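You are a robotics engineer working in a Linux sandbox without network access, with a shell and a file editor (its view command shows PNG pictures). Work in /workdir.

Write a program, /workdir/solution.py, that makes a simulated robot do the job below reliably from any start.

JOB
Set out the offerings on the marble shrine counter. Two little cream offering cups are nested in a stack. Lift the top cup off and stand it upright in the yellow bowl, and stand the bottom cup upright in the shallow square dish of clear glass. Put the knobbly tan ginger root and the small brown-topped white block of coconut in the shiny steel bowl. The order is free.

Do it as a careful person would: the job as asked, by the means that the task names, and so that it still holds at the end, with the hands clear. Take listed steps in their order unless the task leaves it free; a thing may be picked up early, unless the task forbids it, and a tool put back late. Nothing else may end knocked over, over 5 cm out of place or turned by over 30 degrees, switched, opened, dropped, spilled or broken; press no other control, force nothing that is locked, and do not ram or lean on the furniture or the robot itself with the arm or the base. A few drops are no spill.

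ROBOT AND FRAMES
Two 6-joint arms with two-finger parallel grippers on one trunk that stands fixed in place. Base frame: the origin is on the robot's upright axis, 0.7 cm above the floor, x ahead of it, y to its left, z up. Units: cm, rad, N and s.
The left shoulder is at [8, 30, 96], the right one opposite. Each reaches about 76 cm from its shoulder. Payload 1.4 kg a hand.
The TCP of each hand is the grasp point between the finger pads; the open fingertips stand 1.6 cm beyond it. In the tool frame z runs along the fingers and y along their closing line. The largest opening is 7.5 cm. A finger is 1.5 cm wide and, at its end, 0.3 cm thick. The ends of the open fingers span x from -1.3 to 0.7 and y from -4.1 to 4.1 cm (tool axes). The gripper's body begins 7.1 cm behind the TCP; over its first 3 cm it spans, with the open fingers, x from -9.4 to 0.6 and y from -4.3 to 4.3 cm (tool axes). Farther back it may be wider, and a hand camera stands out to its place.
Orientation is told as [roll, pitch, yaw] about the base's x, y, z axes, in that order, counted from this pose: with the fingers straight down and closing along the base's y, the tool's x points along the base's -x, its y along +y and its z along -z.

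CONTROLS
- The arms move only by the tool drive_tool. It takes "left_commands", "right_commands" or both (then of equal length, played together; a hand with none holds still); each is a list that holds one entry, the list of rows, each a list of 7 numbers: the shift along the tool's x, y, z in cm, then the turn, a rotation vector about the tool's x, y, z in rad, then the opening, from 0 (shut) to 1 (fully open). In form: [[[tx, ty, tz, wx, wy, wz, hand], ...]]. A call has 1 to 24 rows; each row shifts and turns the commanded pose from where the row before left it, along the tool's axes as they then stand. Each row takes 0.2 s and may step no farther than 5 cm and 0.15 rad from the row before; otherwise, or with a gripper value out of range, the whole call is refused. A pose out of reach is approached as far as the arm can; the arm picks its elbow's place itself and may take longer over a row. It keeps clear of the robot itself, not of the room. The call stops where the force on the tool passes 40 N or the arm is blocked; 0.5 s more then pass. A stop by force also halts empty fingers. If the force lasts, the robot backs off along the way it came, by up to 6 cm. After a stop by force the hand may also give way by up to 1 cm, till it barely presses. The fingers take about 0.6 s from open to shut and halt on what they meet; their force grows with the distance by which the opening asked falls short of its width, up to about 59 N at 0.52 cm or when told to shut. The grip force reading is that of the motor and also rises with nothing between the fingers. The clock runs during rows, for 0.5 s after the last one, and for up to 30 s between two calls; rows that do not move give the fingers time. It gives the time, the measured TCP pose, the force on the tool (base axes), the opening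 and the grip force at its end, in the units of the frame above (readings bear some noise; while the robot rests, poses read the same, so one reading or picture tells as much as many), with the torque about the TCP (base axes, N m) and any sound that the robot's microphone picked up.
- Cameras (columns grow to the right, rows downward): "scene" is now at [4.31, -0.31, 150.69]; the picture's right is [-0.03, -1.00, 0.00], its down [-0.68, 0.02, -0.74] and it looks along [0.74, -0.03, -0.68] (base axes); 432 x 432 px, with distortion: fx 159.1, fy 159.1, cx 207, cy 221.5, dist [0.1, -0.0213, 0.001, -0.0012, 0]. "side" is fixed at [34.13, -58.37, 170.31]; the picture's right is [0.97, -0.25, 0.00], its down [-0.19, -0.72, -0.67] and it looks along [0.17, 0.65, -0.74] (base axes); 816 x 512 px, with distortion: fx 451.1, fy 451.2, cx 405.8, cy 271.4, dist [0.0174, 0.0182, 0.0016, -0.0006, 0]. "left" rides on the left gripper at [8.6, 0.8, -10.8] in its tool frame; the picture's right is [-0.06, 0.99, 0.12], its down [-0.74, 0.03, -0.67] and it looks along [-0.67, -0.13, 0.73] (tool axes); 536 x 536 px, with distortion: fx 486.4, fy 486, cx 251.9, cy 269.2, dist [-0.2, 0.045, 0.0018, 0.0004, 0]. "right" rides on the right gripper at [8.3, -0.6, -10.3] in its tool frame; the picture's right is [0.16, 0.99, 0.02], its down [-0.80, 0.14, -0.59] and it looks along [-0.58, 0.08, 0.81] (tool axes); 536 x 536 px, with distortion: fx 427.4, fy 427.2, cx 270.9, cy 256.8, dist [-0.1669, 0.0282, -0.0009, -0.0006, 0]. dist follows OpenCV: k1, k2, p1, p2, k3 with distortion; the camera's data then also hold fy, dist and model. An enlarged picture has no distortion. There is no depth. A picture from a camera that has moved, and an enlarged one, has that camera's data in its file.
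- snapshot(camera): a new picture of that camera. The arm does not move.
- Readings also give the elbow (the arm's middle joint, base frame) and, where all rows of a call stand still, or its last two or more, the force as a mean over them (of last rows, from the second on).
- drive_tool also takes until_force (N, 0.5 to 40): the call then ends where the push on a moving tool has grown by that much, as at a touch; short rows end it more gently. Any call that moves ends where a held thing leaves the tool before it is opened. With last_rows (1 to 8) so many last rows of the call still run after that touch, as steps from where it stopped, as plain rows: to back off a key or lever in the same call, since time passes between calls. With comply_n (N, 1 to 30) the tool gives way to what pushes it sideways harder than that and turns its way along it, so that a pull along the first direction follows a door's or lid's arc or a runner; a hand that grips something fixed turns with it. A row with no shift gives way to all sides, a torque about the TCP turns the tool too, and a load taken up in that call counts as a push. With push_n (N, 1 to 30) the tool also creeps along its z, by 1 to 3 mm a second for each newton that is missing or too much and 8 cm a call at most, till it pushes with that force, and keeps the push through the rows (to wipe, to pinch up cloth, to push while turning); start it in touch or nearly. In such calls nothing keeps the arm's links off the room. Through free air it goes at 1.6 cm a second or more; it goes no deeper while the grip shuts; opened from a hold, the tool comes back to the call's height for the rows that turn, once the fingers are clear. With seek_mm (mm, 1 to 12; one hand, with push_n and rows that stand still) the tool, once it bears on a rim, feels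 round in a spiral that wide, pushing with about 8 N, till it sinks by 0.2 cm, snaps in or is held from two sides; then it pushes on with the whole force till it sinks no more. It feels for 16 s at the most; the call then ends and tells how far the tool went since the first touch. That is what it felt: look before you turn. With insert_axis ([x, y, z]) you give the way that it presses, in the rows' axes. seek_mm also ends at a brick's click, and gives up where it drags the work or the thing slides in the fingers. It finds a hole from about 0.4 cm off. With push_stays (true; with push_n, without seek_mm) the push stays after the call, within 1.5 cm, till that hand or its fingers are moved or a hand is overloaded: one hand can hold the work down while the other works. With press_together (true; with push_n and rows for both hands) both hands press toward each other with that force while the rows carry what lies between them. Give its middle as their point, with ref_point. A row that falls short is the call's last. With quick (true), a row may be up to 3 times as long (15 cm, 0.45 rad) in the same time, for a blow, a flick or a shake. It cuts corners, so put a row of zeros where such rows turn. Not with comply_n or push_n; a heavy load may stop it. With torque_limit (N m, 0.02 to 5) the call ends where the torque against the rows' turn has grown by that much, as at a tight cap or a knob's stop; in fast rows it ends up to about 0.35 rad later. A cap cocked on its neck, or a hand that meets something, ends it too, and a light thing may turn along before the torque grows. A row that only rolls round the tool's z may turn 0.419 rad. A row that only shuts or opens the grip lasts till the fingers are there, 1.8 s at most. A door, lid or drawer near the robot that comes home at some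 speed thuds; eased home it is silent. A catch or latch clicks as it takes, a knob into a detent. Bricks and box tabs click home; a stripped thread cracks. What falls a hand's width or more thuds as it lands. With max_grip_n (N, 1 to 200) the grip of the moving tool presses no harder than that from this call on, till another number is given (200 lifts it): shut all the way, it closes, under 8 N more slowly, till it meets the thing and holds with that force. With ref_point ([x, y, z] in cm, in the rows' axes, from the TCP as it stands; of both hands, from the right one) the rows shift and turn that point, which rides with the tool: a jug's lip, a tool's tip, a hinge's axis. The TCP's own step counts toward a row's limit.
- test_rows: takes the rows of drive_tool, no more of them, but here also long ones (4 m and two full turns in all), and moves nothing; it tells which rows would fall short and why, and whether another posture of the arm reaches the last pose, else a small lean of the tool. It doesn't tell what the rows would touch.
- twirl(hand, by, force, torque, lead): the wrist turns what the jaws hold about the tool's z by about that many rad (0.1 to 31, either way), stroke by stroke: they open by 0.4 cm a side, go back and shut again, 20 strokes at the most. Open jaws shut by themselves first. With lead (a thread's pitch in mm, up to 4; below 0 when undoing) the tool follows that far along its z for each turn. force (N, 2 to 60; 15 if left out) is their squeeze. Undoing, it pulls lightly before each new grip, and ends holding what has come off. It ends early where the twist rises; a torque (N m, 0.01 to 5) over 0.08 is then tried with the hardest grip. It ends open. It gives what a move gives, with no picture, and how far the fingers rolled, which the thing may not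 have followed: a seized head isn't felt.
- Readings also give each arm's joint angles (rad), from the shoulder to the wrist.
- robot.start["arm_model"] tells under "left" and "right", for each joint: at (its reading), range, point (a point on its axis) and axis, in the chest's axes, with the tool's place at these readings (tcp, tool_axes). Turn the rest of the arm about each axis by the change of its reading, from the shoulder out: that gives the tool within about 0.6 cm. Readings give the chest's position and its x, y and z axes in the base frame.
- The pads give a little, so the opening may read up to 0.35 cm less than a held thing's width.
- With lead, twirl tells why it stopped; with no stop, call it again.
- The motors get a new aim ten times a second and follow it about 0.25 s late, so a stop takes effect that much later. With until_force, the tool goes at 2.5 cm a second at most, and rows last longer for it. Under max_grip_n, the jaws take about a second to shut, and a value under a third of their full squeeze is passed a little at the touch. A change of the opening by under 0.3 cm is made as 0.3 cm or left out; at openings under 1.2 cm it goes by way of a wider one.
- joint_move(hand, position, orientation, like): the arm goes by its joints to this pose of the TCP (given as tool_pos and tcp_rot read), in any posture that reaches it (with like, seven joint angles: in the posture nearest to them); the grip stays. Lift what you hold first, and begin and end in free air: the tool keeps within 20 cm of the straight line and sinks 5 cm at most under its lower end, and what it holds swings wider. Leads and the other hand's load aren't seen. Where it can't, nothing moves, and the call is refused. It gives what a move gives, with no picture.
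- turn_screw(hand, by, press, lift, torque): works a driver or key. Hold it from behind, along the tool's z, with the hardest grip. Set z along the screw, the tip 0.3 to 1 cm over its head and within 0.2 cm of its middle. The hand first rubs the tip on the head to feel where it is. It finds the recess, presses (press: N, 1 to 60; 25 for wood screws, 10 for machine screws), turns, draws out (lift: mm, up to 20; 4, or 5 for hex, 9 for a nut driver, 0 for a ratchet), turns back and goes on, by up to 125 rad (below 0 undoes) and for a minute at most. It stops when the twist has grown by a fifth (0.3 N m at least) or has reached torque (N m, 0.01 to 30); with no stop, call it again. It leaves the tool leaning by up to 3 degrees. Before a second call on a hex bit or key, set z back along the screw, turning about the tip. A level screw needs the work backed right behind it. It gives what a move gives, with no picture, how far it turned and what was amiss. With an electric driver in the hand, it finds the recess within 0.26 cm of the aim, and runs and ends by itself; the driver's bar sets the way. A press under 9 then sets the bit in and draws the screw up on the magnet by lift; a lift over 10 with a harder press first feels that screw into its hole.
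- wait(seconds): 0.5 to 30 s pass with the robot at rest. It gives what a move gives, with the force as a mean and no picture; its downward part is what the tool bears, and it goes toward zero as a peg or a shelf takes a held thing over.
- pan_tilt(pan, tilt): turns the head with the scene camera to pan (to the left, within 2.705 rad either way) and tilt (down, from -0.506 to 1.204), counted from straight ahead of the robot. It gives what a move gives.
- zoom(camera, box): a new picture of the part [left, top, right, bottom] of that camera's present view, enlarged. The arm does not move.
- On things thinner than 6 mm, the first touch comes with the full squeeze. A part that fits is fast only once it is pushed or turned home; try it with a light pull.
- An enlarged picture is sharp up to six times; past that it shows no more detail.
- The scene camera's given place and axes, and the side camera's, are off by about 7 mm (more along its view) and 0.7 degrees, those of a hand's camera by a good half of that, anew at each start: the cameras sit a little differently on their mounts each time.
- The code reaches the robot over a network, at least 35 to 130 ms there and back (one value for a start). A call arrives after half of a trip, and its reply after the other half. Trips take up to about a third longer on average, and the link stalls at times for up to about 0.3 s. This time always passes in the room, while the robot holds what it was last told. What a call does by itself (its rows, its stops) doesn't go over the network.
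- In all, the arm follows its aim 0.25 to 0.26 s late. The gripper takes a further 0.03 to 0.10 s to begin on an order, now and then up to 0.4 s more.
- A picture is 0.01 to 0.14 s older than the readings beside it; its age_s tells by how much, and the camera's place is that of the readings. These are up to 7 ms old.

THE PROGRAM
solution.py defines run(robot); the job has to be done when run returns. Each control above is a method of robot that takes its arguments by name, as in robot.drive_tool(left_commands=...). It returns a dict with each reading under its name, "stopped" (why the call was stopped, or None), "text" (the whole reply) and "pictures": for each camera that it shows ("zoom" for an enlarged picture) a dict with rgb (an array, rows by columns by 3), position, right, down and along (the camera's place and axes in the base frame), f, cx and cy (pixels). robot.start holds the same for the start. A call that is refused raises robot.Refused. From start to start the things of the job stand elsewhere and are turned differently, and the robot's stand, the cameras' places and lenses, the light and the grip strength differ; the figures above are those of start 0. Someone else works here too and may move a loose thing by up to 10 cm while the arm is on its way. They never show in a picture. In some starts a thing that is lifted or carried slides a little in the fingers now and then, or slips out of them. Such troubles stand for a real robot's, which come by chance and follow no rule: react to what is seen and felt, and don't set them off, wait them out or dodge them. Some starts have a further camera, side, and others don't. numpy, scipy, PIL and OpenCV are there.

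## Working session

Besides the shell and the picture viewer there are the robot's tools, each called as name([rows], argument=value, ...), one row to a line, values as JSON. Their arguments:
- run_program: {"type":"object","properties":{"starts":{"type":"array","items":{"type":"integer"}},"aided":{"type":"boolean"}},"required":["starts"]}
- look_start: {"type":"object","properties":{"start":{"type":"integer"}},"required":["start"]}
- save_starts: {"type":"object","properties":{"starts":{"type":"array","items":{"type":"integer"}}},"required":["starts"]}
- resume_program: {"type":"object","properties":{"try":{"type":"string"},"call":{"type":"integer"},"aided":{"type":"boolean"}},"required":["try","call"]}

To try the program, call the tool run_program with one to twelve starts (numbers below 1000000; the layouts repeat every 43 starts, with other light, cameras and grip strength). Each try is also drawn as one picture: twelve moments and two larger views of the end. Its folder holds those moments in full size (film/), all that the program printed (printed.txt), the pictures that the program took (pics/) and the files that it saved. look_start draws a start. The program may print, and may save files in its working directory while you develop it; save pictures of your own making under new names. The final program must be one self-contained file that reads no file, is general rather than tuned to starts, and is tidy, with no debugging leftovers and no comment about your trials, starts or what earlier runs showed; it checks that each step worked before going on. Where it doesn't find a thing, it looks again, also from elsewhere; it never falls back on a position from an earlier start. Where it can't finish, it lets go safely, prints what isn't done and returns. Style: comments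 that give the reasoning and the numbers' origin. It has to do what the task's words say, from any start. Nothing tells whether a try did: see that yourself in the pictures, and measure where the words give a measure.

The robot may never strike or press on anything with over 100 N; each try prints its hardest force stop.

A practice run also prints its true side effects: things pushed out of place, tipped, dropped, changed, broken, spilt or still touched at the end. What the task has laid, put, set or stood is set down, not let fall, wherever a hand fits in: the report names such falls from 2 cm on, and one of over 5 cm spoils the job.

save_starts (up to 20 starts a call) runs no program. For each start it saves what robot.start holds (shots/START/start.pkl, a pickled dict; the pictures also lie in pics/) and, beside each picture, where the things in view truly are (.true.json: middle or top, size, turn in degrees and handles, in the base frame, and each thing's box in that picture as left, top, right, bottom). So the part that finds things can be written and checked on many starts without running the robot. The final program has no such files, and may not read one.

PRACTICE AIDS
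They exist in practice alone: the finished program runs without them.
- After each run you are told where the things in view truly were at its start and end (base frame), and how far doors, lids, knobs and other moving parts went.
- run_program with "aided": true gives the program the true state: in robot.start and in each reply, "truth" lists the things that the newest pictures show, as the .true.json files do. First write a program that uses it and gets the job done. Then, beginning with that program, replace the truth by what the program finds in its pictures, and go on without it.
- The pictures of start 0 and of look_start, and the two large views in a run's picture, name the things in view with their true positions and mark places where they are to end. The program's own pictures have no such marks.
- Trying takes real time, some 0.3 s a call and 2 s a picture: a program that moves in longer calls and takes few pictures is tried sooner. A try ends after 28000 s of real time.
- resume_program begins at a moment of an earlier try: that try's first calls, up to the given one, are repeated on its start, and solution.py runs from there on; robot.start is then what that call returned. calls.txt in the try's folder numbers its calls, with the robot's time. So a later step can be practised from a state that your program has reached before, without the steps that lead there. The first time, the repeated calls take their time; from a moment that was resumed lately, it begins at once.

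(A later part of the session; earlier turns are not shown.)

```bash
cd /workdir; mkdir -p dev; cat > dev/tab.py <<'E'
import json,glob,pickle,sys
import numpy as np
for s in range(20):
    d=pickle.load(open(f'shots/{s}/start.pkl','rb'))
    t=json.load(open(f'shots/{s}/pics/000_scene.true.json'))['things']
    print('==',s,d['left_tool_pos'],d['right_tool_pos'],d['head pan, tilt'],list(d['pictures']),[ (round(v['f']),v['rgb'].shape[:2]) for v in d['pictures'].values()], d['chest position'])
    for o in t: print('   ',o['name'].ljust(20),o['centre'],o['size'],o['yaw'],o['tilt'],o['foot_top_z'])
E
python3 dev/tab.py
```

```text
== 0 [30.59, 30.01, 88.45] [39.68, -29.85, 88.39] [-0.035, 0.745] ['scene', 'right', 'left', 'side'] [(159, (432, 432)), (427, (536, 536)), (486, (536, 536)), (451, (512, 816))] [0.0, -0.0, 95.98]
    offering cup         [56.4, -3.5, 97.3] [4.8, 4.6, 3.6] -174.0 0 [95.5, 99.1]
    yellow dish          [67.2, -5.9, 97.4] [12.0, 11.4, 6.1] 78.0 0 [94.3, 100.5]
    offering cup         [56.4, -3.5, 96.1] [4.8, 4.6, 3.6] -174.0 0 [94.3, 97.9]
    glass ashtray        [56.4, -30.9, 95.7] [11.9, 11.9, 2.6] 178.0 0 [94.3, 97.0]
    fresh ginger root    [56.5, 27.2, 95.4] [6.0, 3.8, 2.2] -103.0 0 [94.3, 96.5]
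    weighing bowl        [66.1, 13.5, 97.1] [13.2, 12.6, 5.6] -99.0 0 [94.3, 99.9]
    dried coconut piece  [59.4, 41.8, 95.1] [4.1, 2.9, 1.6] -78.0 0 [94.3, 95.9]
    incense bowl         [55.7, 54.6, 98.9] [16.0, 15.2, 9.1] -175.0 0 [94.3, 103.4]
    pagoda ornament      [68.6, 36.5, 105.8] [11.3, 11.3, 23.0] -175.0 0 [94.3, 117.3]
    pagoda ornament      [77.7, -25.8, 109.8] [11.9, 11.9, 31.0] -127.0 0 [94.3, 125.3]
== 1 [30.58, 29.96, 103.23] [23.65, -46.33, 103.42] [-0.112, 0.935] ['scene', 'right', 'left', 'side'] [(212, (432, 432)), (434, (536, 536)), (457, (536, 536)), (530, (512, 816))] [0.0, -0.01, 96.01]
    offering cup         [46.5, -0.7, 98.3] [4.8, 4.6, 3.6] 174.0 0 [96.5, 100.1]
    yellow dish          [43.0, -13.4, 98.3] [12.0, 11.4, 6.1] 143.0 0 [95.3, 101.4]
    offering cup         [46.5, -0.7, 97.1] [4.8, 4.6, 3.6] 174.0 0 [95.3, 98.9]
    glass ashtray        [49.1, -34.7, 96.5] [12.2, 12.2, 2.5] -109.0 0 [95.3, 97.8]
    fresh ginger root    [60.2, 27.3, 96.4] [6.0, 3.8, 2.2] -120.0 0 [95.3, 97.5]
    weighing bowl        [55.7, 10.6, 98.1] [13.2, 12.6, 5.6] -8.0 0 [95.3, 100.9]
    dried coconut piece  [51.1, 29.1, 96.1] [4.1, 2.9, 1.6] 101.0 0 [95.3, 96.9]
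    offering vase        [42.5, -72.1, 103.6] [13.0, 13.0, 16.7] 168.0 0 [95.3, 112.0]
    pagoda ornament      [57.6, -50.5, 114.5] [11.0, 11.0, 38.3] 155.0 0 [95.3, 133.6]
    incense bowl         [58.3, 54.0, 99.8] [16.0, 15.2, 9.1] -157.0 0 [95.3, 104.4]
    pagoda ornament      [68.5, 39.4, 107.1] [11.8, 11.8, 23.7] 139.0 0 [95.3, 119.0]
    pagoda ornament      [61.2, -22.3, 111.4] [10.4, 10.4, 32.2] 145.0 0 [95.3, 127.5]
== 2 [15.93, 53.71, 98.57] [39.72, -29.96, 88.45] [0.586, 0.641] ['scene', 'right', 'left', 'side'] [(165, (432, 432)), (424, (536, 536)), (470, (536, 536)), (434, (512, 816))] [-0.01, 0.01, 96.0]
    offering cup         [51.8, 31.6, 98.5] [4.8, 4.6, 3.6] -137.0 0 [96.7, 100.3]
    yellow dish          [60.4, 23.0, 98.6] [12.0, 11.4, 6.1] -44.0 0 [95.6, 101.7]
    offering cup         [51.8, 31.6, 97.4] [4.8, 4.6, 3.6] -137.0 0 [95.6, 99.2]
    glass ashtray        [67.9, 9.5, 96.9] [12.5, 12.5, 2.6] -74.0 0 [95.6, 98.2]
    fresh ginger root    [42.6, 58.4, 96.7] [6.0, 3.8, 2.2] 66.0 0 [95.6, 97.8]
    weighing bowl        [56.7, 47.0, 98.4] [13.2, 12.6, 5.6] 113.0 0 [95.6, 101.1]
    dried coconut piece  [25.6, 68.1, 96.4] [4.1, 2.9, 1.6] -7.0 0 [95.6, 97.2]
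    incense bowl         [16.9, 77.5, 100.1] [16.0, 15.2, 9.1] -173.0 0 [95.6, 104.6]
    pagoda ornament      [35.9, 75.0, 108.4] [11.8, 11.8, 25.7] -149.0 0 [95.6, 121.3]
    pagoda ornament      [16.2, 98.0, 104.6] [11.0, 11.0, 18.0] -112.0 0 [95.6, 113.6]
== 3 [39.73, 30.09, 88.51] [30.32, -29.95, 88.43] [-0.18, 0.634] ['scene', 'right', 'left', 'side'] [(163, (432, 432)), (426, (536, 536)), (396, (536, 536)), (459, (512, 816))] [-0.01, -0.0, 96.0]
    offering cup         [54.7, -7.7, 98.7] [4.8, 4.6, 3.6] 174.0 0 [96.9, 100.5]
    yellow dish          [70.0, -16.8, 98.8] [12.0, 11.4, 6.1] -178.0 0 [95.8, 101.9]
    offering cup         [54.7, -7.7, 97.6] [4.8, 4.6, 3.6] 174.0 0 [95.8, 99.3]
    glass ashtray        [55.9, -40.5, 97.1] [11.8, 11.8, 2.7] 48.0 0 [95.8, 98.5]
    fresh ginger root    [65.2, 19.7, 96.9] [6.0, 3.8, 2.2] 154.0 0 [95.8, 97.9]
    weighing bowl        [71.5, 2.4, 98.5] [13.2, 12.6, 5.6] -32.0 0 [95.8, 101.3]
    dried coconut piece  [54.5, 26.9, 96.6] [4.1, 2.9, 1.6] -176.0 0 [95.8, 97.4]
    incense bowl         [64.4, 48.0, 100.3] [16.0, 15.2, 9.1] 135.0 0 [95.8, 104.8]
    pagoda ornament      [78.3, 22.2, 107.0] [11.4, 11.4, 22.5] -180.0 0 [95.8, 118.2]
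    pagoda ornament      [72.3, -34.8, 111.7] [11.4, 11.4, 31.8] -150.0 0 [95.8, 127.5]
== 4 [39.78, 30.09, 88.55] [30.32, -29.91, 88.46] [-0.113, 0.717] ['scene', 'right', 'left', 'side'] [(205, (432, 432)), (456, (536, 536)), (428, (536, 536)), (586, (512, 816))] [0.0, 0.01, 95.98]
    offering cup         [56.8, -12.3, 97.5] [4.8, 4.6, 3.6] 176.0 0 [95.7, 99.3]
    yellow dish          [59.5, -31.5, 97.6] [12.0, 11.4, 6.1] 162.0 0 [94.5, 100.7]
    offering cup         [56.8, -12.3, 96.3] [4.8, 4.6, 3.6] 176.0 0 [94.5, 98.1]
    glass ashtray        [57.8, -46.9, 95.9] [11.2, 11.2, 2.7] -122.0 0 [94.5, 97.3]
    fresh ginger root    [65.0, 29.7, 95.6] [6.0, 3.8, 2.2] -56.0 0 [94.5, 96.7]
    weighing bowl        [57.8, 4.1, 97.3] [13.2, 12.6, 5.6] -95.0 0 [94.5, 100.1]
    dried coconut piece  [55.1, 22.0, 95.3] [4.1, 2.9, 1.6] -145.0 0 [94.5, 96.1]
    incense bowl         [64.8, 44.9, 99.1] [16.0, 15.2, 9.1] -162.0 0 [94.5, 103.6]
    pagoda ornament      [78.9, 20.7, 107.4] [11.1, 11.1, 25.6] -172.0 0 [94.5, 120.2]
== 5 [30.72, 29.76, 88.47] [30.23, -29.99, 88.44] [-0.15, 0.878] ['scene', 'right', 'left', 'side'] [(193, (432, 432)), (443, (536, 536)), (436, (536, 536)), (507, (512, 816))] [0.0, -0.01, 96.01]
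    offering cup         [53.2, -10.5, 97.2] [4.8, 4.6, 3.6] 180.0 0 [95.4, 98.9]
    yellow dish          [58.3, -24.3, 97.2] [12.0, 11.4, 6.1] -97.0 0 [94.2, 100.3]
    offering cup         [53.2, -10.5, 96.0] [4.8, 4.6, 3.6] 180.0 0 [94.2, 97.8]
    glass ashtray        [52.6, -44.6, 95.4] [11.0, 11.0, 2.5] 105.0 0 [94.2, 96.7]
    fresh ginger root    [61.6, 24.9, 95.3] [6.0, 3.8, 2.2] 107.0 0 [94.2, 96.4]
    weighing bowl        [66.3, -1.3, 97.0] [13.2, 12.6, 5.6] -105.0 0 [94.2, 99.7]
    dried coconut piece  [56.6, 15.6, 95.0] [4.1, 2.9, 1.6] 39.0 0 [94.2, 95.8]
    incense bowl         [58.2, 45.6, 98.7] [16.0, 15.2, 9.1] 126.0 0 [94.2, 103.2]
    pagoda ornament      [73.3, 31.5, 105.9] [11.8, 11.8, 23.4] 140.0 0 [94.2, 117.5]
    pagoda ornament      [73.5, -29.1, 108.5] [11.6, 11.6, 28.7] 159.0 0 [94.2, 122.9]
== 6 [30.68, 29.95, 88.4] [30.43, -30.04, 88.39] [-0.058, 0.71] ['scene', 'right', 'left', 'side'] [(196, (432, 432)), (453, (536, 536)), (449, (536, 536)), (522, (512, 816))] [0.01, 0.02, 96.01]
    offering cup         [55.2, -4.6, 97.4] [4.8, 4.6, 3.6] 179.0 0 [95.6, 99.2]
    yellow dish          [55.9, -18.3, 97.5] [12.0, 11.4, 6.1] -12.0 0 [94.4, 100.5]
    offering cup         [55.2, -4.6, 96.2] [4.8, 4.6, 3.6] 179.0 0 [94.4, 98.0]
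    glass ashtray        [56.4, -33.3, 95.7] [11.8, 11.8, 2.6] -87.0 0 [94.4, 97.0]
    fresh ginger root    [63.2, 34.0, 95.5] [6.0, 3.8, 2.2] -42.0 0 [94.4, 96.6]
    weighing bowl        [64.5, 2.8, 97.2] [13.2, 12.6, 5.6] -92.0 0 [94.4, 100.0]
    dried coconut piece  [61.8, 22.8, 95.2] [4.1, 2.9, 1.6] 108.0 0 [94.4, 96.0]
    incense bowl         [61.3, 51.0, 99.0] [16.0, 15.2, 9.1] -133.0 0 [94.4, 103.5]
    pagoda ornament      [73.6, 34.3, 107.2] [10.4, 10.4, 25.6] 141.0 0 [94.4, 120.0]
== 7 [30.61, 29.87, 88.52] [30.67, -30.24, 88.44] [0.073, 0.857] ['scene', 'right', 'left', 'side'] [(198, (432, 432)), (495, (536, 536)), (452, (536, 536)), (570, (512, 816))] [0.01, -0.02, 96.0]
    offering cup         [54.8, 6.5, 98.7] [4.8, 4.6, 3.6] 179.0 0 [96.9, 100.5]
    yellow dish          [65.8, 0.2, 98.7] [12.0, 11.4, 6.1] -178.0 0 [95.7, 101.8]
    offering cup         [54.8, 6.5, 97.5] [4.8, 4.6, 3.6] 179.0 0 [95.7, 99.3]
    glass ashtray        [50.6, -27.8, 97.0] [11.6, 11.6, 2.7] 16.0 0 [95.7, 98.3]
    fresh ginger root    [61.9, 39.0, 96.8] [6.0, 3.8, 2.2] 108.0 0 [95.7, 97.9]
    weighing bowl        [64.7, 21.9, 98.5] [13.2, 12.6, 5.6] -145.0 0 [95.7, 101.3]
    dried coconut piece  [55.0, 47.5, 96.5] [4.1, 2.9, 1.6] 76.0 0 [95.7, 97.3]
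== 8 [39.91, 29.68, 88.51] [30.5, -30.2, 88.42] [-0.169, 0.579] ['scene', 'right', 'left', 'side'] [(163, (432, 432)), (400, (536, 536)), (450, (536, 536)), (521, (512, 816))] [-0.01, 0.01, 96.0]
    offering cup         [59.7, -17.1, 98.5] [4.8, 4.6, 3.6] 175.0 0 [96.7, 100.3]
    yellow dish          [59.4, -30.8, 98.6] [12.0, 11.4, 6.1] -16.0 0 [95.5, 101.7]
    offering cup         [59.7, -17.1, 97.3] [4.8, 4.6, 3.6] 175.0 0 [95.5, 99.1]
    glass ashtray        [56.9, -50.1, 96.8] [12.5, 12.5, 2.6] 167.0 0 [95.5, 98.1]
    fresh ginger root    [57.8, 9.7, 96.6] [6.0, 3.8, 2.2] 2.0 0 [95.5, 97.7]
    weighing bowl        [76.8, -8.0, 98.3] [13.2, 12.6, 5.6] -120.0 0 [95.5, 101.1]
    dried coconut piece  [61.6, 25.3, 96.3] [4.1, 2.9, 1.6] 4.0 0 [95.5, 97.1]
    incense bowl         [70.1, 38.8, 100.1] [16.0, 15.2, 9.1] 124.0 0 [95.5, 104.6]
== 9 [30.63, 30.08, 88.47] [30.23, -29.85, 88.41] [-0.002, 0.967] ['scene', 'right', 'left', 'side'] [(156, (432, 432)), (447, (536, 536)), (424, (536, 536)), (645, (512, 816))] [-0.02, 0.0, 96.0]
    offering cup         [53.8, -2.0, 98.8] [4.8, 4.6, 3.6] -179.0 0 [97.0, 100.6]
    yellow dish          [51.7, -13.3, 98.9] [12.0, 11.4, 6.1] 135.0 0 [95.8, 102.0]
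    offering cup         [53.8, -2.0, 97.6] [4.8, 4.6, 3.6] -179.0 0 [95.8, 99.4]
    glass ashtray        [58.9, -32.6, 97.1] [12.3, 12.3, 2.5] -156.0 0 [95.8, 98.3]
    fresh ginger root    [62.8, 35.5, 96.9] [6.0, 3.8, 2.2] 61.0 0 [95.8, 98.0]
    weighing bowl        [60.9, 16.0, 98.6] [13.2, 12.6, 5.6] -145.0 0 [95.8, 101.4]
    dried coconut piece  [49.2, 32.6, 96.6] [4.1, 2.9, 1.6] -1.0 0 [95.8, 97.4]
    incense bowl         [58.5, 54.6, 100.4] [16.0, 15.2, 9.1] -141.0 0 [95.8, 104.9]
== 10 [39.83, 29.95, 88.59] [39.9, -30.26, 88.44] [-0.03, 0.628] ['scene', 'right', 'left', 'side'] [(188, (432, 432)), (426, (536, 536)), (492, (536, 536)), (500, (512, 816))] [0.0, -0.01, 96.0]
    offering cup         [59.8, -8.7, 97.5] [4.8, 4.6, 3.6] -179.0 0 [95.7, 99.3]
    yellow dish          [63.3, -24.7, 97.6] [12.0, 11.4, 6.1] 101.0 0 [94.6, 100.7]
    offering cup         [59.8, -8.7, 96.4] [4.8, 4.6, 3.6] -179.0 0 [94.6, 98.1]
    glass ashtray        [64.2, -39.4, 95.9] [12.3, 12.3, 2.7] -175.0 0 [94.6, 97.3]
    fresh ginger root    [58.0, 32.3, 95.7] [6.0, 3.8, 2.2] -165.0 0 [94.6, 96.7]
    weighing bowl        [65.4, 4.7, 97.3] [13.2, 12.6, 5.6] -174.0 0 [94.6, 100.1]
    dried coconut piece  [64.4, 25.1, 95.4] [4.1, 2.9, 1.6] 2.0 0 [94.6, 96.2]
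    incense bowl         [63.2, 46.9, 99.1] [16.0, 15.2, 9.1] -134.0 0 [94.6, 103.6]
    pagoda ornament      [77.7, 33.7, 106.7] [11.2, 11.2, 24.3] 144.0 0 [94.6, 118.9]
    pagoda ornament      [78.6, -26.0, 110.1] [10.7, 10.7, 31.1] 172.0 0 [94.6, 125.7]
== 11 [39.61, 29.83, 88.57] [39.75, -30.27, 88.42] [0.054, 0.723] ['scene', 'right', 'left', 'side'] [(202, (432, 432)), (467, (536, 536)), (430, (536, 536)), (493, (512, 816))] [-0.01, 0.01, 96.0]
    offering cup         [62.1, 1.3, 98.3] [4.8, 4.6, 3.6] 176.0 0 [96.5, 100.1]
    yellow dish          [73.9, -6.5, 98.4] [12.0, 11.4, 6.1] -37.0 0 [95.3, 101.4]
    offering cup         [62.1, 1.3, 97.1] [4.8, 4.6, 3.6] 176.0 0 [95.3, 98.9]
    glass ashtray        [63.5, -27.3, 96.6] [12.5, 12.5, 2.6] -23.0 0 [95.3, 97.9]
    fresh ginger root    [66.7, 35.8, 96.4] [6.0, 3.8, 2.2] 118.0 0 [95.3, 97.5]
    weighing bowl        [68.9, 14.9, 98.1] [13.2, 12.6, 5.6] 90.0 0 [95.3, 100.9]
    dried coconut piece  [61.2, 43.9, 96.1] [4.1, 2.9, 1.6] 61.0 0 [95.3, 96.9]
    pagoda ornament      [75.0, -47.0, 114.1] [11.4, 11.4, 37.5] -141.0 0 [95.3, 132.8]
    incense bowl         [70.9, 56.4, 99.9] [16.0, 15.2, 9.1] -154.0 0 [95.3, 104.4]
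    pagoda ornament      [80.7, -23.2, 110.7] [11.8, 11.8, 30.8] -174.0 0 [95.3, 126.1]
    pagoda ornament      [82.4, 35.9, 106.9] [10.4, 10.4, 23.1] -161.0 0 [95.3, 118.4]
== 12 [30.62, 29.78, 88.54] [30.62, -30.05, 88.45] [-0.054, 0.997] ['scene', 'right', 'left', 'side'] [(166, (432, 432)), (477, (536, 536)), (430, (536, 536)), (467, (512, 816))] [-0.0, 0.01, 96.01]
    offering cup         [52.1, -5.4, 98.4] [4.8, 4.6, 3.6] 178.0 0 [96.6, 100.2]
    yellow dish          [54.9, -16.5, 98.5] [12.0, 11.4, 6.1] 93.0 0 [95.4, 101.5]
    offering cup         [52.1, -5.4, 97.2] [4.8, 4.6, 3.6] 178.0 0 [95.4, 99.0]
    glass ashtray        [56.0, -32.4, 96.6] [12.3, 12.3, 2.4] 134.0 0 [95.4, 97.8]
    fresh ginger root    [59.9, 23.2, 96.5] [6.0, 3.8, 2.2] 120.0 0 [95.4, 97.6]
    weighing bowl        [53.8, 9.5, 98.2] [13.2, 12.6, 5.6] 153.0 0 [95.4, 101.0]
    dried coconut piece  [62.6, 30.6, 96.2] [4.1, 2.9, 1.6] -20.0 0 [95.4, 97.0]
    incense bowl         [58.1, 52.1, 99.9] [16.0, 15.2, 9.1] -145.0 0 [95.4, 104.5]
    pagoda ornament      [70.2, -23.2, 109.7] [11.6, 11.6, 28.6] 162.0 0 [95.4, 124.0]
    pagoda ornament      [71.0, 37.0, 107.3] [10.9, 10.9, 23.8] -169.0 0 [95.4, 119.2]
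== 13 [30.23, 29.99, 89.15] [39.64, -30.13, 88.39] [-0.054, 0.604] ['scene', 'right', 'left', 'side'] [(168, (432, 432)), (458, (536, 536)), (451, (536, 536)), (689, (512, 816))] [0.01, 0.02, 96.01]
    offering cup         [59.0, -4.3, 98.7] [4.8, 4.6, 3.6] -177.0 0 [96.9, 100.5]
    yellow dish          [63.8, -17.2, 98.8] [12.0, 11.4, 6.1] 17.0 0 [95.7, 101.9]
    offering cup         [59.0, -4.3, 97.5] [4.8, 4.6, 3.6] -177.0 0 [95.7, 99.3]
    glass ashtray        [58.6, -31.0, 97.0] [12.2, 12.2, 2.5] -180.0 0 [95.7, 98.3]
    fresh ginger root    [53.9, 32.9, 96.8] [6.0, 3.8, 2.2] -76.0 0 [95.7, 97.9]
    weighing bowl        [64.6, 12.8, 98.5] [13.2, 12.6, 5.6] 164.0 0 [95.7, 101.3]
    dried coconut piece  [60.3, 37.1, 96.5] [4.1, 2.9, 1.6] 79.0 0 [95.7, 97.3]
    pagoda ornament      [75.7, -26.3, 111.4] [10.5, 10.5, 31.3] 137.0 0 [95.7, 127.0]
    incense bowl         [60.9, 54.1, 100.3] [16.0, 15.2, 9.1] -141.0 0 [95.7, 104.8]
== 14 [39.78, 29.95, 88.6] [30.81, -30.07, 88.48] [0.024, 0.754] ['scene', 'right', 'left', 'side'] [(196, (432, 432)), (495, (536, 536)), (412, (536, 536)), (676, (512, 816))] [-0.01, -0.0, 96.02]
    offering cup         [56.3, -2.1, 97.5] [4.8, 4.6, 3.6] 176.0 0 [95.7, 99.3]
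    yellow dish          [71.9, -4.5, 97.6] [12.0, 11.4, 6.1] 76.0 0 [94.5, 100.6]
    offering cup         [56.3, -2.1, 96.3] [4.8, 4.6, 3.6] 176.0 0 [94.5, 98.1]
    glass ashtray        [57.3, -27.1, 95.7] [12.2, 12.2, 2.5] -53.0 0 [94.5, 97.0]
    fresh ginger root    [60.6, 22.9, 95.6] [6.0, 3.8, 2.2] 90.0 0 [94.5, 96.7]
    weighing bowl        [54.7, 8.9, 97.3] [13.2, 12.6, 5.6] 172.0 0 [94.5, 100.1]
    dried coconut piece  [59.1, 31.5, 95.3] [4.1, 2.9, 1.6] -54.0 0 [94.5, 96.1]
    pagoda ornament      [73.6, 36.0, 105.6] [10.5, 10.5, 22.3] 133.0 0 [94.5, 116.8]
    incense bowl         [65.6, 53.0, 99.0] [16.0, 15.2, 9.1] 133.0 0 [94.5, 103.6]
== 15 [39.75, 30.27, 89.15] [15.92, -53.62, 98.52] [-1.07, 0.712] ['scene', 'right', 'left', 'side'] [(180, (432, 432)), (433, (536, 536)), (448, (536, 536)), (661, (512, 816))] [-0.01, -0.01, 96.0]
    offering cup         [31.3, -57.2, 98.0] [4.8, 4.6, 3.6] 128.0 0 [96.2, 99.8]
    yellow dish          [36.5, -66.3, 98.1] [12.0, 11.4, 6.1] 21.0 0 [95.0, 101.2]
    offering cup         [31.3, -57.2, 96.8] [4.8, 4.6, 3.6] 128.0 0 [95.0, 98.6]
    glass ashtray        [9.0, -82.6, 96.4] [12.2, 12.2, 2.7] 5.0 0 [95.0, 97.8]
    fresh ginger root    [52.4, -42.8, 96.1] [6.0, 3.8, 2.2] 146.0 0 [95.0, 97.2]
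    weighing bowl        [48.8, -54.1, 97.8] [13.2, 12.6, 5.6] 116.0 0 [95.0, 100.6]
    dried coconut piece  [62.1, -46.0, 95.8] [4.1, 2.9, 1.6] 126.0 0 [95.0, 96.6]
    pagoda ornament      [28.7, -81.8, 110.4] [11.2, 11.2, 30.6] 153.0 0 [95.0, 125.7]
== 16 [39.68, 30.07, 88.6] [39.78, -30.13, 88.48] [-0.101, 0.791] ['scene', 'right', 'left', 'side'] [(169, (432, 432)), (406, (536, 536)), (445, (536, 536)), (455, (512, 816))] [0.0, -0.01, 95.99]
    offering cup         [59.3, -8.9, 97.0] [4.8, 4.6, 3.6] 177.0 0 [95.2, 98.8]
    yellow dish          [59.3, -21.7, 97.1] [12.0, 11.4, 6.1] -94.0 0 [94.0, 100.1]
    offering cup         [59.3, -8.9, 95.8] [4.8, 4.6, 3.6] 177.0 0 [94.0, 97.6]
    glass ashtray        [55.6, -41.8, 95.3] [12.4, 12.4, 2.6] 64.0 0 [94.0, 96.6]
    fresh ginger root    [56.6, 16.1, 95.1] [6.0, 3.8, 2.2] 82.0 0 [94.0, 96.2]
    weighing bowl        [75.8, 10.7, 96.8] [13.2, 12.6, 5.6] -40.0 0 [94.0, 99.6]
    dried coconut piece  [63.5, 36.1, 94.8] [4.1, 2.9, 1.6] 144.0 0 [94.0, 95.6]
    incense bowl         [68.0, 48.5, 98.5] [16.0, 15.2, 9.1] 170.0 0 [94.0, 103.1]
    pagoda ornament      [72.9, -32.2, 109.4] [11.5, 11.5, 30.9] 179.0 0 [94.0, 124.9]
    pagoda ornament      [78.5, 32.3, 106.4] [10.5, 10.5, 24.7] 131.0 0 [94.0, 118.7]
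== 17 [30.39, 30.1, 88.43] [30.64, -30.06, 88.45] [-0.017, 0.712] ['scene', 'right', 'left', 'side'] [(209, (432, 432)), (413, (536, 536)), (384, (536, 536)), (497, (512, 816))] [0.01, -0.0, 96.0]
    offering cup         [53.5, -3.2, 98.6] [4.8, 4.6, 3.6] 177.0 0 [96.8, 100.4]
    yellow dish          [50.3, -15.1, 98.7] [12.0, 11.4, 6.1] 7.0 0 [95.6, 101.8]
    offering cup         [53.5, -3.2, 97.4] [4.8, 4.6, 3.6] 177.0 0 [95.6, 99.2]
    glass ashtray        [54.3, -32.3, 96.9] [12.4, 12.4, 2.5] 111.0 0 [95.6, 98.1]
    fresh ginger root    [59.7, 31.0, 96.7] [6.0, 3.8, 2.2] -143.0 0 [95.6, 97.8]
    weighing bowl        [68.5, 15.6, 98.4] [13.2, 12.6, 5.6] 170.0 0 [95.6, 101.2]
    dried coconut piece  [51.8, 35.3, 96.4] [4.1, 2.9, 1.6] 138.0 0 [95.6, 97.2]
    incense bowl         [60.3, 54.4, 100.2] [16.0, 15.2, 9.1] 175.0 0 [95.6, 104.7]
    pagoda ornament      [71.6, 32.2, 108.5] [10.5, 10.5, 25.7] 155.0 0 [95.6, 121.3]
    pagoda ornament      [72.6, -30.2, 110.8] [11.3, 11.3, 30.3] -177.0 0 [95.6, 125.9]
== 18 [30.66, 29.93, 88.39] [30.66, -29.86, 88.4] [-0.063, 0.618] ['scene', 'right', 'left', 'side'] [(203, (432, 432)), (463, (536, 536)), (441, (536, 536)), (668, (512, 816))] [-0.01, 0.0, 96.0]
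    offering cup         [50.4, -9.1, 97.1] [4.8, 4.6, 3.6] 180.0 0 [95.3, 98.9]
    yellow dish          [60.0, -16.1, 97.2] [12.0, 11.4, 6.1] -176.0 0 [94.1, 100.2]
    offering cup         [50.4, -9.1, 95.9] [4.8, 4.6, 3.6] 180.0 0 [94.1, 97.7]
    glass ashtray        [53.6, -31.0, 95.4] [12.5, 12.5, 2.6] 9.0 0 [94.1, 96.7]
    fresh ginger root    [50.7, 27.1, 95.2] [6.0, 3.8, 2.2] -97.0 0 [94.1, 96.3]
    weighing bowl        [61.5, -0.1, 96.9] [13.2, 12.6, 5.6] -172.0 0 [94.1, 99.7]
    dried coconut piece  [58.5, 29.4, 94.9] [4.1, 2.9, 1.6] 124.0 0 [94.1, 95.7]
    incense bowl         [56.1, 46.7, 98.6] [16.0, 15.2, 9.1] -178.0 0 [94.1, 103.2]
    pagoda ornament      [69.8, -35.1, 109.1] [10.8, 10.8, 29.9] -179.0 0 [94.1, 124.0]
    pagoda ornament      [70.6, 33.5, 105.6] [11.1, 11.1, 23.1] -160.0 0 [94.1, 117.2]
== 19 [30.51, 29.84, 88.66] [39.7, -30.31, 88.43] [0.024, 0.848] ['scene', 'right', 'left', 'side'] [(182, (432, 432)), (429, (536, 536)), (433, (536, 536)), (480, (512, 816))] [0.01, 0.01, 95.98]
    offering cup         [56.5, -1.1, 98.2] [4.8, 4.6, 3.6] -174.0 0 [96.4, 100.0]
    yellow dish          [65.2, -13.2, 98.3] [12.0, 11.4, 6.1] -169.0 0 [95.2, 101.3]
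    offering cup         [56.5, -1.1, 97.0] [4.8, 4.6, 3.6] -174.0 0 [95.2, 98.8]
    glass ashtray        [64.6, -35.9, 96.5] [10.8, 10.8, 2.5] 11.0 0 [95.2, 97.8]
    fresh ginger root    [57.1, 42.1, 96.3] [6.0, 3.8, 2.2] 168.0 0 [95.2, 97.4]
    weighing bowl        [68.8, 16.5, 98.0] [13.2, 12.6, 5.6] 10.0 0 [95.2, 100.8]
    dried coconut piece  [55.4, 25.4, 96.0] [4.1, 2.9, 1.6] -60.0 0 [95.2, 96.8]
    incense bowl         [54.0, 57.1, 99.8] [16.0, 15.2, 9.1] -169.0 0 [95.2, 104.3]
    pagoda ornament      [76.6, -26.3, 110.1] [10.4, 10.4, 29.8] 134.0 0 [95.2, 125.0]
    pagoda ornament      [68.3, 36.5, 107.7] [10.9, 10.9, 24.9] 178.0 0 [95.2, 120.1]
    pagoda ornament      [77.1, -47.1, 115.9] [10.2, 10.2, 41.3] 144.0 0 [95.2, 136.5]
```

```bash
cd /workdir; cat > dev/mont.py <<'E'
import cv2,numpy as np,sys
def mont(ims,cols,size=None):
    if size: ims=[cv2.resize(i,size,interpolation=cv2.INTER_AREA if size[0]<i.shape[1] else cv2.INTER_CUBIC) for i in ims]
    h=max(i.shape[0] for i in ims);w=max(i.shape[1] for i in ims)
    rows=(len(ims)+cols-1)//cols
    o=np.zeros((rows*h,cols*w,3),np.uint8)
    for k,i in enumerate(ims):
        if i.ndim==2: i=cv2.cvtColor(i,cv2.COLOR_GRAY2BGR)
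        o[k//cols*h:k//cols*h+i.shape[0],k%cols*w:k%cols*w+i.shape[1]]=i
    return o
if __name__=='__main__':
    out=sys.argv[1];cols=int(sys.argv[2]);w=int(sys.argv[3])
    ims=[]
    for f in sys.argv[4:]:
        i=cv2.imread(f); i=cv2.resize(i,(w,int(w*i.shape[0]/i.shape[1])),interpolation=cv2.INTER_AREA if w<i.shape[1] else cv2.INTER_CUBIC)
        cv2.putText(i,f[-28:],(2,12),0,0.4,(0,255,255),1); ims.append(i)
    cv2.imwrite(out,mont(ims,cols))
E
python3 dev/mont.py dev/m.png 3 600 shots/{1,2,3,4,5,6,7,8,9}/pics/000_side.png;python3 dev/mont.py dev/m2.png 3 520 shots/{1,2,3,4,5,6}/pics/000_scene.png
```

```text
(no output)
```

View /workdir/dev/m.png

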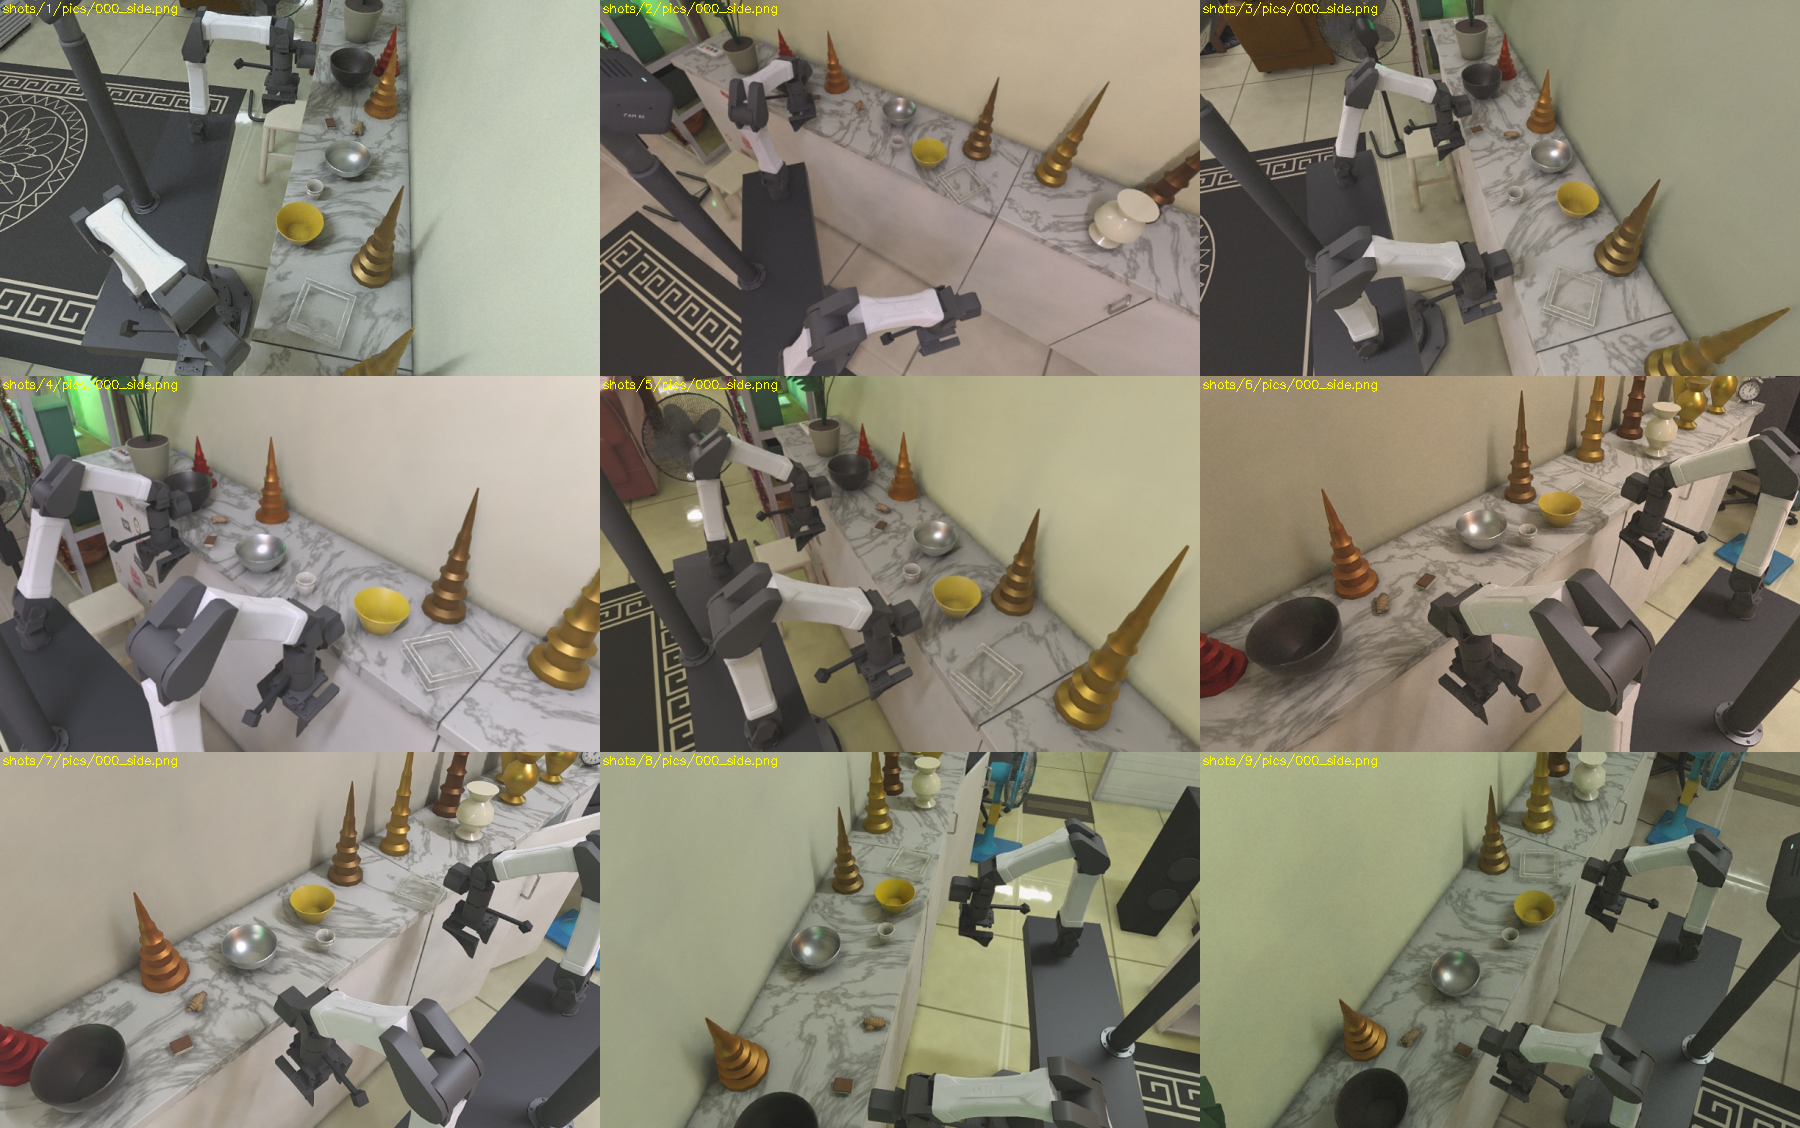

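View /workdir/dev/m2.png

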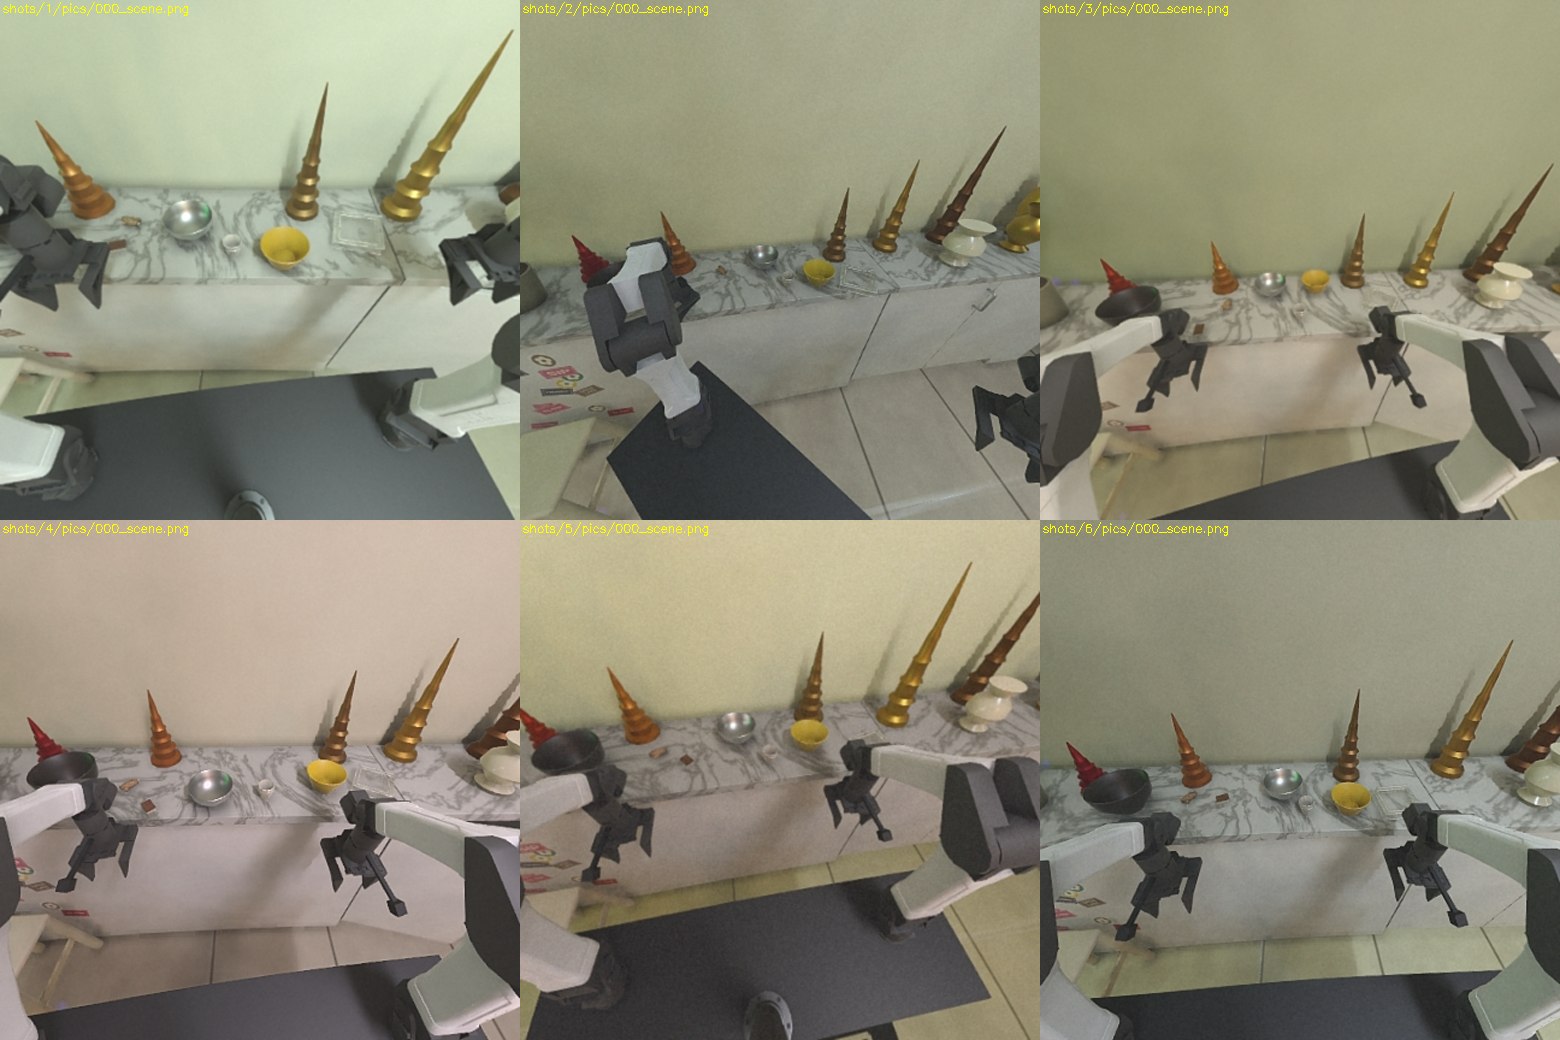

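save_starts(starts=[20,21,22,23,24,25,26,27,28,29,30,31])

```text
shots/20: start.pkl, pics/000_scene.true.json, pics/000_right.true.json, pics/000_left.true.json, pics/000_side.true.json
shots/21: start.pkl, pics/000_scene.true.json, pics/000_right.true.json, pics/000_left.true.json, pics/000_side.true.json
shots/22: start.pkl, pics/000_scene.true.json, pics/000_right.true.json, pics/000_left.true.json, pics/000_side.true.json
shots/23: start.pkl, pics/000_scene.true.json, pics/000_right.true.json, pics/000_left.true.json, pics/000_side.true.json
shots/24: start.pkl, pics/000_scene.true.json, pics/000_right.true.json, pics/000_left.true.json, pics/000_side.true.json
shots/25: start.pkl, pics/000_scene.true.json, pics/000_right.true.json, pics/000_left.true.json, pics/000_side.true.json
shots/26: start.pkl, pics/000_scene.true.json, pics/000_right.true.json, pics/000_left.true.json, pics/000_side.true.json
shots/27: start.pkl, pics/000_scene.true.json, pics/000_right.true.json, pics/000_left.true.json, pics/000_side.true.json
shots/28: start.pkl, pics/000_scene.true.json, pics/000_right.true.json, pics/000_left.true.json, pics/000_side.true.json
shots/29: start.pkl, pics/000_scene.true.json, pics/000_right.true.json, pics/000_left.true.json, pics/000_side.true.json
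shots/30: start.pkl, pics/000_scene.true.json, pics/000_right.true.json, pics/000_left.true.json, pics/000_side.true.json
shots/31: start.pkl, pics/000_scene.true.json, pics/000_right.true.json, pics/000_left.true.json, pics/000_side.true.json
```

```bash
cd /workdir; cat > dev/tab.py <<'E'
import json,glob,pickle,sys,os
import numpy as np
N={'offering cup':'cup','yellow dish':'yel','glass ashtray':'gls','fresh ginger root':'gin','weighing bowl':'stl','dried coconut piece':'coc'}
for s in sorted(int(x) for x in os.listdir('shots')):
    d=pickle.load(open(f'shots/{s}/start.pkl','rb'))
    t=json.load(open(f'shots/{s}/pics/000_scene.true.json'))['things']
    o={N[x['name']]:x for x in t if x['name'] in N}
    line=f"{s:2d} {'side' if 'side' in d['pictures'] else '    '} z{o['yel']['foot_top_z'][0]:.1f} yaw{(o['cup']['yaw'])%360-180:4.0f} "
    for k in ['cup','yel','gls','gin','coc','stl']:
        if k not in o: line+=f' {k} ---';continue
        c=np.array(o[k]['centre'][:2])
        line+=f" {k} L{np.linalg.norm(c-[6,30])-2:3.0f} R{np.linalg.norm(c-[6,-30])-2:3.0f}|"
    print(line,np.round(d['left_tool_pos']).astype(int),np.round(d['right_tool_pos']).astype(int), [o[k]['tilt'] for k in ['gin','coc'] if k in o])
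E
python3 dev/tab.py
```

```text
 0 side z94.3 yaw   6  cup L 59 R 55| yel L 69 R 64| gls L 77 R 48| gin L 49 R 74| coc L 53 R 87| stl L 60 R 72| [31 30 88] [ 40 -30  88] [0, 0]
 1 side z95.3 yaw  -6  cup L 49 R 48| yel L 55 R 39| gls L 76 R 41| gin L 52 R 77| coc L 43 R 72| stl L 51 R 62| [ 31  30 103] [ 24 -46 103] [0, 0]
 2 side z95.6 yaw  43  cup L 44 R 75| yel L 53 R 74| gls L 63 R 71| gin L 44 R 94| coc L 41 R 98| stl L 51 R 90| [16 54 99] [ 40 -30  88] [0, 0]
 3 side z95.8 yaw  -6  cup L 60 R 52| yel L 77 R 63| gls L 84 R 49| gin L 58 R 75| coc L 47 R 73| stl L 69 R 71| [40 30 89] [ 30 -30  88] [0, 0]
 4 side z94.5 yaw  -4  cup L 64 R 52| yel L 80 R 52| gls L 91 R 52| gin L 57 R 82| coc L 48 R 70| stl L 56 R 60| [40 30 89] [ 30 -30  88] [0, 0]
 5 side z94.2 yaw   0  cup L 60 R 49| yel L 73 R 51| gls L 86 R 47| gin L 54 R 76| coc L 51 R 66| stl L 66 R 65| [31 30 88] [ 30 -30  88] [0, 0]
 6 side z94.4 yaw  -1  cup L 58 R 53| yel L 67 R 49| gls L 79 R 49| gin L 55 R 84| coc L 54 R 75| stl L 63 R 65| [31 30 88] [ 30 -30  88] [0, 0]
 7 side z95.7 yaw  -1  cup L 52 R 59| yel L 65 R 65| gls L 71 R 43| gin L 55 R 87| coc L 50 R 90| stl L 57 R 76| [31 30 89] [ 31 -30  88] [0, 0]
 8 side z95.5 yaw  -5  cup L 69 R 53| yel L 79 R 51| gls L 93 R 53| gin L 54 R 63| coc L 54 R 76| stl L 78 R 72| [40 30 89] [ 30 -30  88] [0, 0]
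 9 side z95.8 yaw   1  cup L 56 R 53| yel L 61 R 47| gls L 80 R 51| gin L 55 R 85| coc L 41 R 74| stl L 55 R 70| [31 30 88] [ 30 -30  88] [0, 0]
10 side z94.6 yaw   1  cup L 64 R 56| yel L 77 R 56| gls L 89 R 57| gin L 50 R 79| coc L 57 R 78| stl L 63 R 67| [40 30 89] [ 40 -30  88] [0, 0]
11 side z95.3 yaw  -4  cup L 61 R 62| yel L 75 R 70| gls L 79 R 56| gin L 59 R 88| coc L 55 R 90| stl L 63 R 75| [40 30 89] [ 40 -30  88] [0, 0]
12 side z95.4 yaw  -2  cup L 56 R 50| yel L 65 R 49| gls L 78 R 48| gin L 52 R 74| coc L 55 R 81| stl L 50 R 60| [31 30 89] [ 31 -30  88] [0, 0]
13 side z95.7 yaw   3  cup L 61 R 57| yel L 73 R 57| gls L 79 R 51| gin L 46 R 77| coc L 53 R 84| stl L 59 R 71| [30 30 89] [ 40 -30  88] [0, 0]
14 side z94.5 yaw  -4  cup L 58 R 56| yel L 72 R 69| gls L 75 R 49| gin L 53 R 74| coc L 51 R 79| stl L 51 R 60| [40 30 89] [ 31 -30  88] [0, 0]
15 side z95.0 yaw -52  cup L 89 R 35| yel L 99 R 45| gls L111 R 51| gin L 84 R 46| coc L 92 R 56| stl L 92 R 47| [40 30 89] [ 16 -54  99] [0, 0]
16 side z94.0 yaw  -3  cup L 64 R 55| yel L 72 R 52| gls L 85 R 49| gin L 50 R 66| coc L 56 R 86| stl L 70 R 79| [40 30 89] [ 40 -30  88] [0, 0]
17 side z95.6 yaw  -3  cup L 56 R 53| yel L 61 R 45| gls L 77 R 46| gin L 52 R 79| coc L 44 R 78| stl L 62 R 75| [30 30 88] [ 31 -30  88] [0, 0]
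18 side z94.1 yaw   0  cup L 57 R 47| yel L 69 R 54| gls L 75 R 46| gin L 43 R 71| coc L 51 R 77| stl L 61 R 61| [31 30 88] [ 31 -30  88] [0, 0]
19 side z95.2 yaw   6  cup L 57 R 56| yel L 71 R 60| gls L 86 R 57| gin L 51 R 86| coc L 48 R 72| stl L 62 R 76| [31 30 89] [ 40 -30  88] [0, 0]
20 side z95.9 yaw   6  cup L 59 R 61| yel L 73 R 70| gls L 78 R 52| gin L 55 R 86| coc L 46 R 82| stl L 51 R 67| [31 30 89] [ 40 -30  88] [0, 0]
21 side z95.4 yaw  -1  cup L 65 R 55| yel L 73 R 53| gls L 85 R 51| gin L 62 R 78| coc L 55 R 79| stl L 65 R 69| [40 30 89] [ 40 -30  88] [0, 0]
22 side z95.1 yaw   1  cup L 65 R 61| yel L 75 R 63| gls L 83 R 56| gin L 55 R 72| coc L 56 R 79| stl L 71 R 80| [40 30 89] [ 40 -30  88] [0, 0]
23 side z95.7 yaw   3  cup L 60 R 60| yel L 73 R 70| gls L 79 R 56| gin L 54 R 85| coc L 56 R 78| stl L 66 R 76| [40 30 88] [ 40 -30  88] [0, 0]
24 side z94.5 yaw   7  cup L 61 R 57| yel L 69 R 55| gls L 86 R 58| gin L 49 R 73| coc L 42 R 77| stl L 50 R 60| [31 30 88] [ 40 -30  88] [0, 0]
25 side z96.0 yaw   5  cup L 55 R 56| yel L 63 R 51| gls L 88 R 62| gin L 43 R 78| coc L 51 R 82| stl L 54 R 66| [31 30 88] [ 31 -30  88] [0, 0]
26 side z95.0 yaw   3  cup L 55 R 55| yel L 64 R 51| gls L 82 R 51| gin L 40 R 64| coc L 51 R 89| stl L 63 R 71| [31 30 88] [ 31 -30  88] [0, 0]
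27 side z95.8 yaw   0  cup L 36 R 51| yel L 48 R 41| gls L 59 R 30| gin L 48 R 93| coc L 43 R 81| stl L 46 R 63| [ 31  30 103] [ 24 -46 103] [0, 0]
28 side z94.2 yaw   1  cup L 57 R 59| yel L 73 R 56| gls L 78 R 48| gin L 47 R 70| coc L 45 R 78| stl L 67 R 81| [31 30 88] [ 31 -30  88] [0, 0]
29 side z95.3 yaw  -1  cup L 62 R 50| yel L 76 R 60| gls L 78 R 47| gin L 53 R 78| coc L 60 R 74| stl L 55 R 56| [31 30 88] [ 31 -30  88] [0, 0]
30 side z94.2 yaw  -5  cup L 62 R 53| yel L 74 R 46| gls L 85 R 48| gin L 47 R 67| coc L 56 R 78| stl L 68 R 72| [39 30 89] [ 31 -30  88] [0, 0]
31 side z94.5 yaw  40  cup L 45 R 75| yel L 55 R 76| gls L 70 R 77| gin L 45 R 95| coc L 47 R103| stl L 44 R 86| [16 53 98] [ 40 -30  88] [0, 0]
```

```bash
cd /workdir; cat > solution.py <<'E'
import numpy as np, time
def run(robot):
    t=time.time()
    for cam,box in [('scene',[185,190,257,262]),('scene',[95,190,167,262]),('scene',[225,195,297,267]),('scene',[80,150,300,280]),
        ('side',[405,260,541,345]),('side',[370,160,506,245]),('side',[440,370,576,490]),('side',[320,340,520,512]),('side',[240,130,376,260]),
        ('right',[100,180,400,400])]:
        r=robot.zoom(camera=cam,box=box)
        p=r['pictures']['zoom']
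        print(cam,box,{k:(v if k!='rgb' else v.shape) for k,v in p.items()},list(r),time.time()-t)
    print(r['text'])
    r=robot.drive_tool(right_commands=[[[0,0,-4,0,0,0,1]]*5])
    print(r['text'],list(r),list(r['pictures']),time.time()-t)
    r=robot.test_rows(right_commands=[[[-30,0,0,0,0,0,1]]])
    print(r,time.time()-t)
    r=robot.pan_tilt(pan=-0.6,tilt=0.7)
    print(r['text'],list(r['pictures']),time.time()-t)
    r=robot.snapshot(camera='right')
    print(r['text'],list(r),time.time()-t)
    r=robot.wait(seconds=0.5)
    print(r['text'],list(r),time.time()-t)
E
```

```text
(no output)
```

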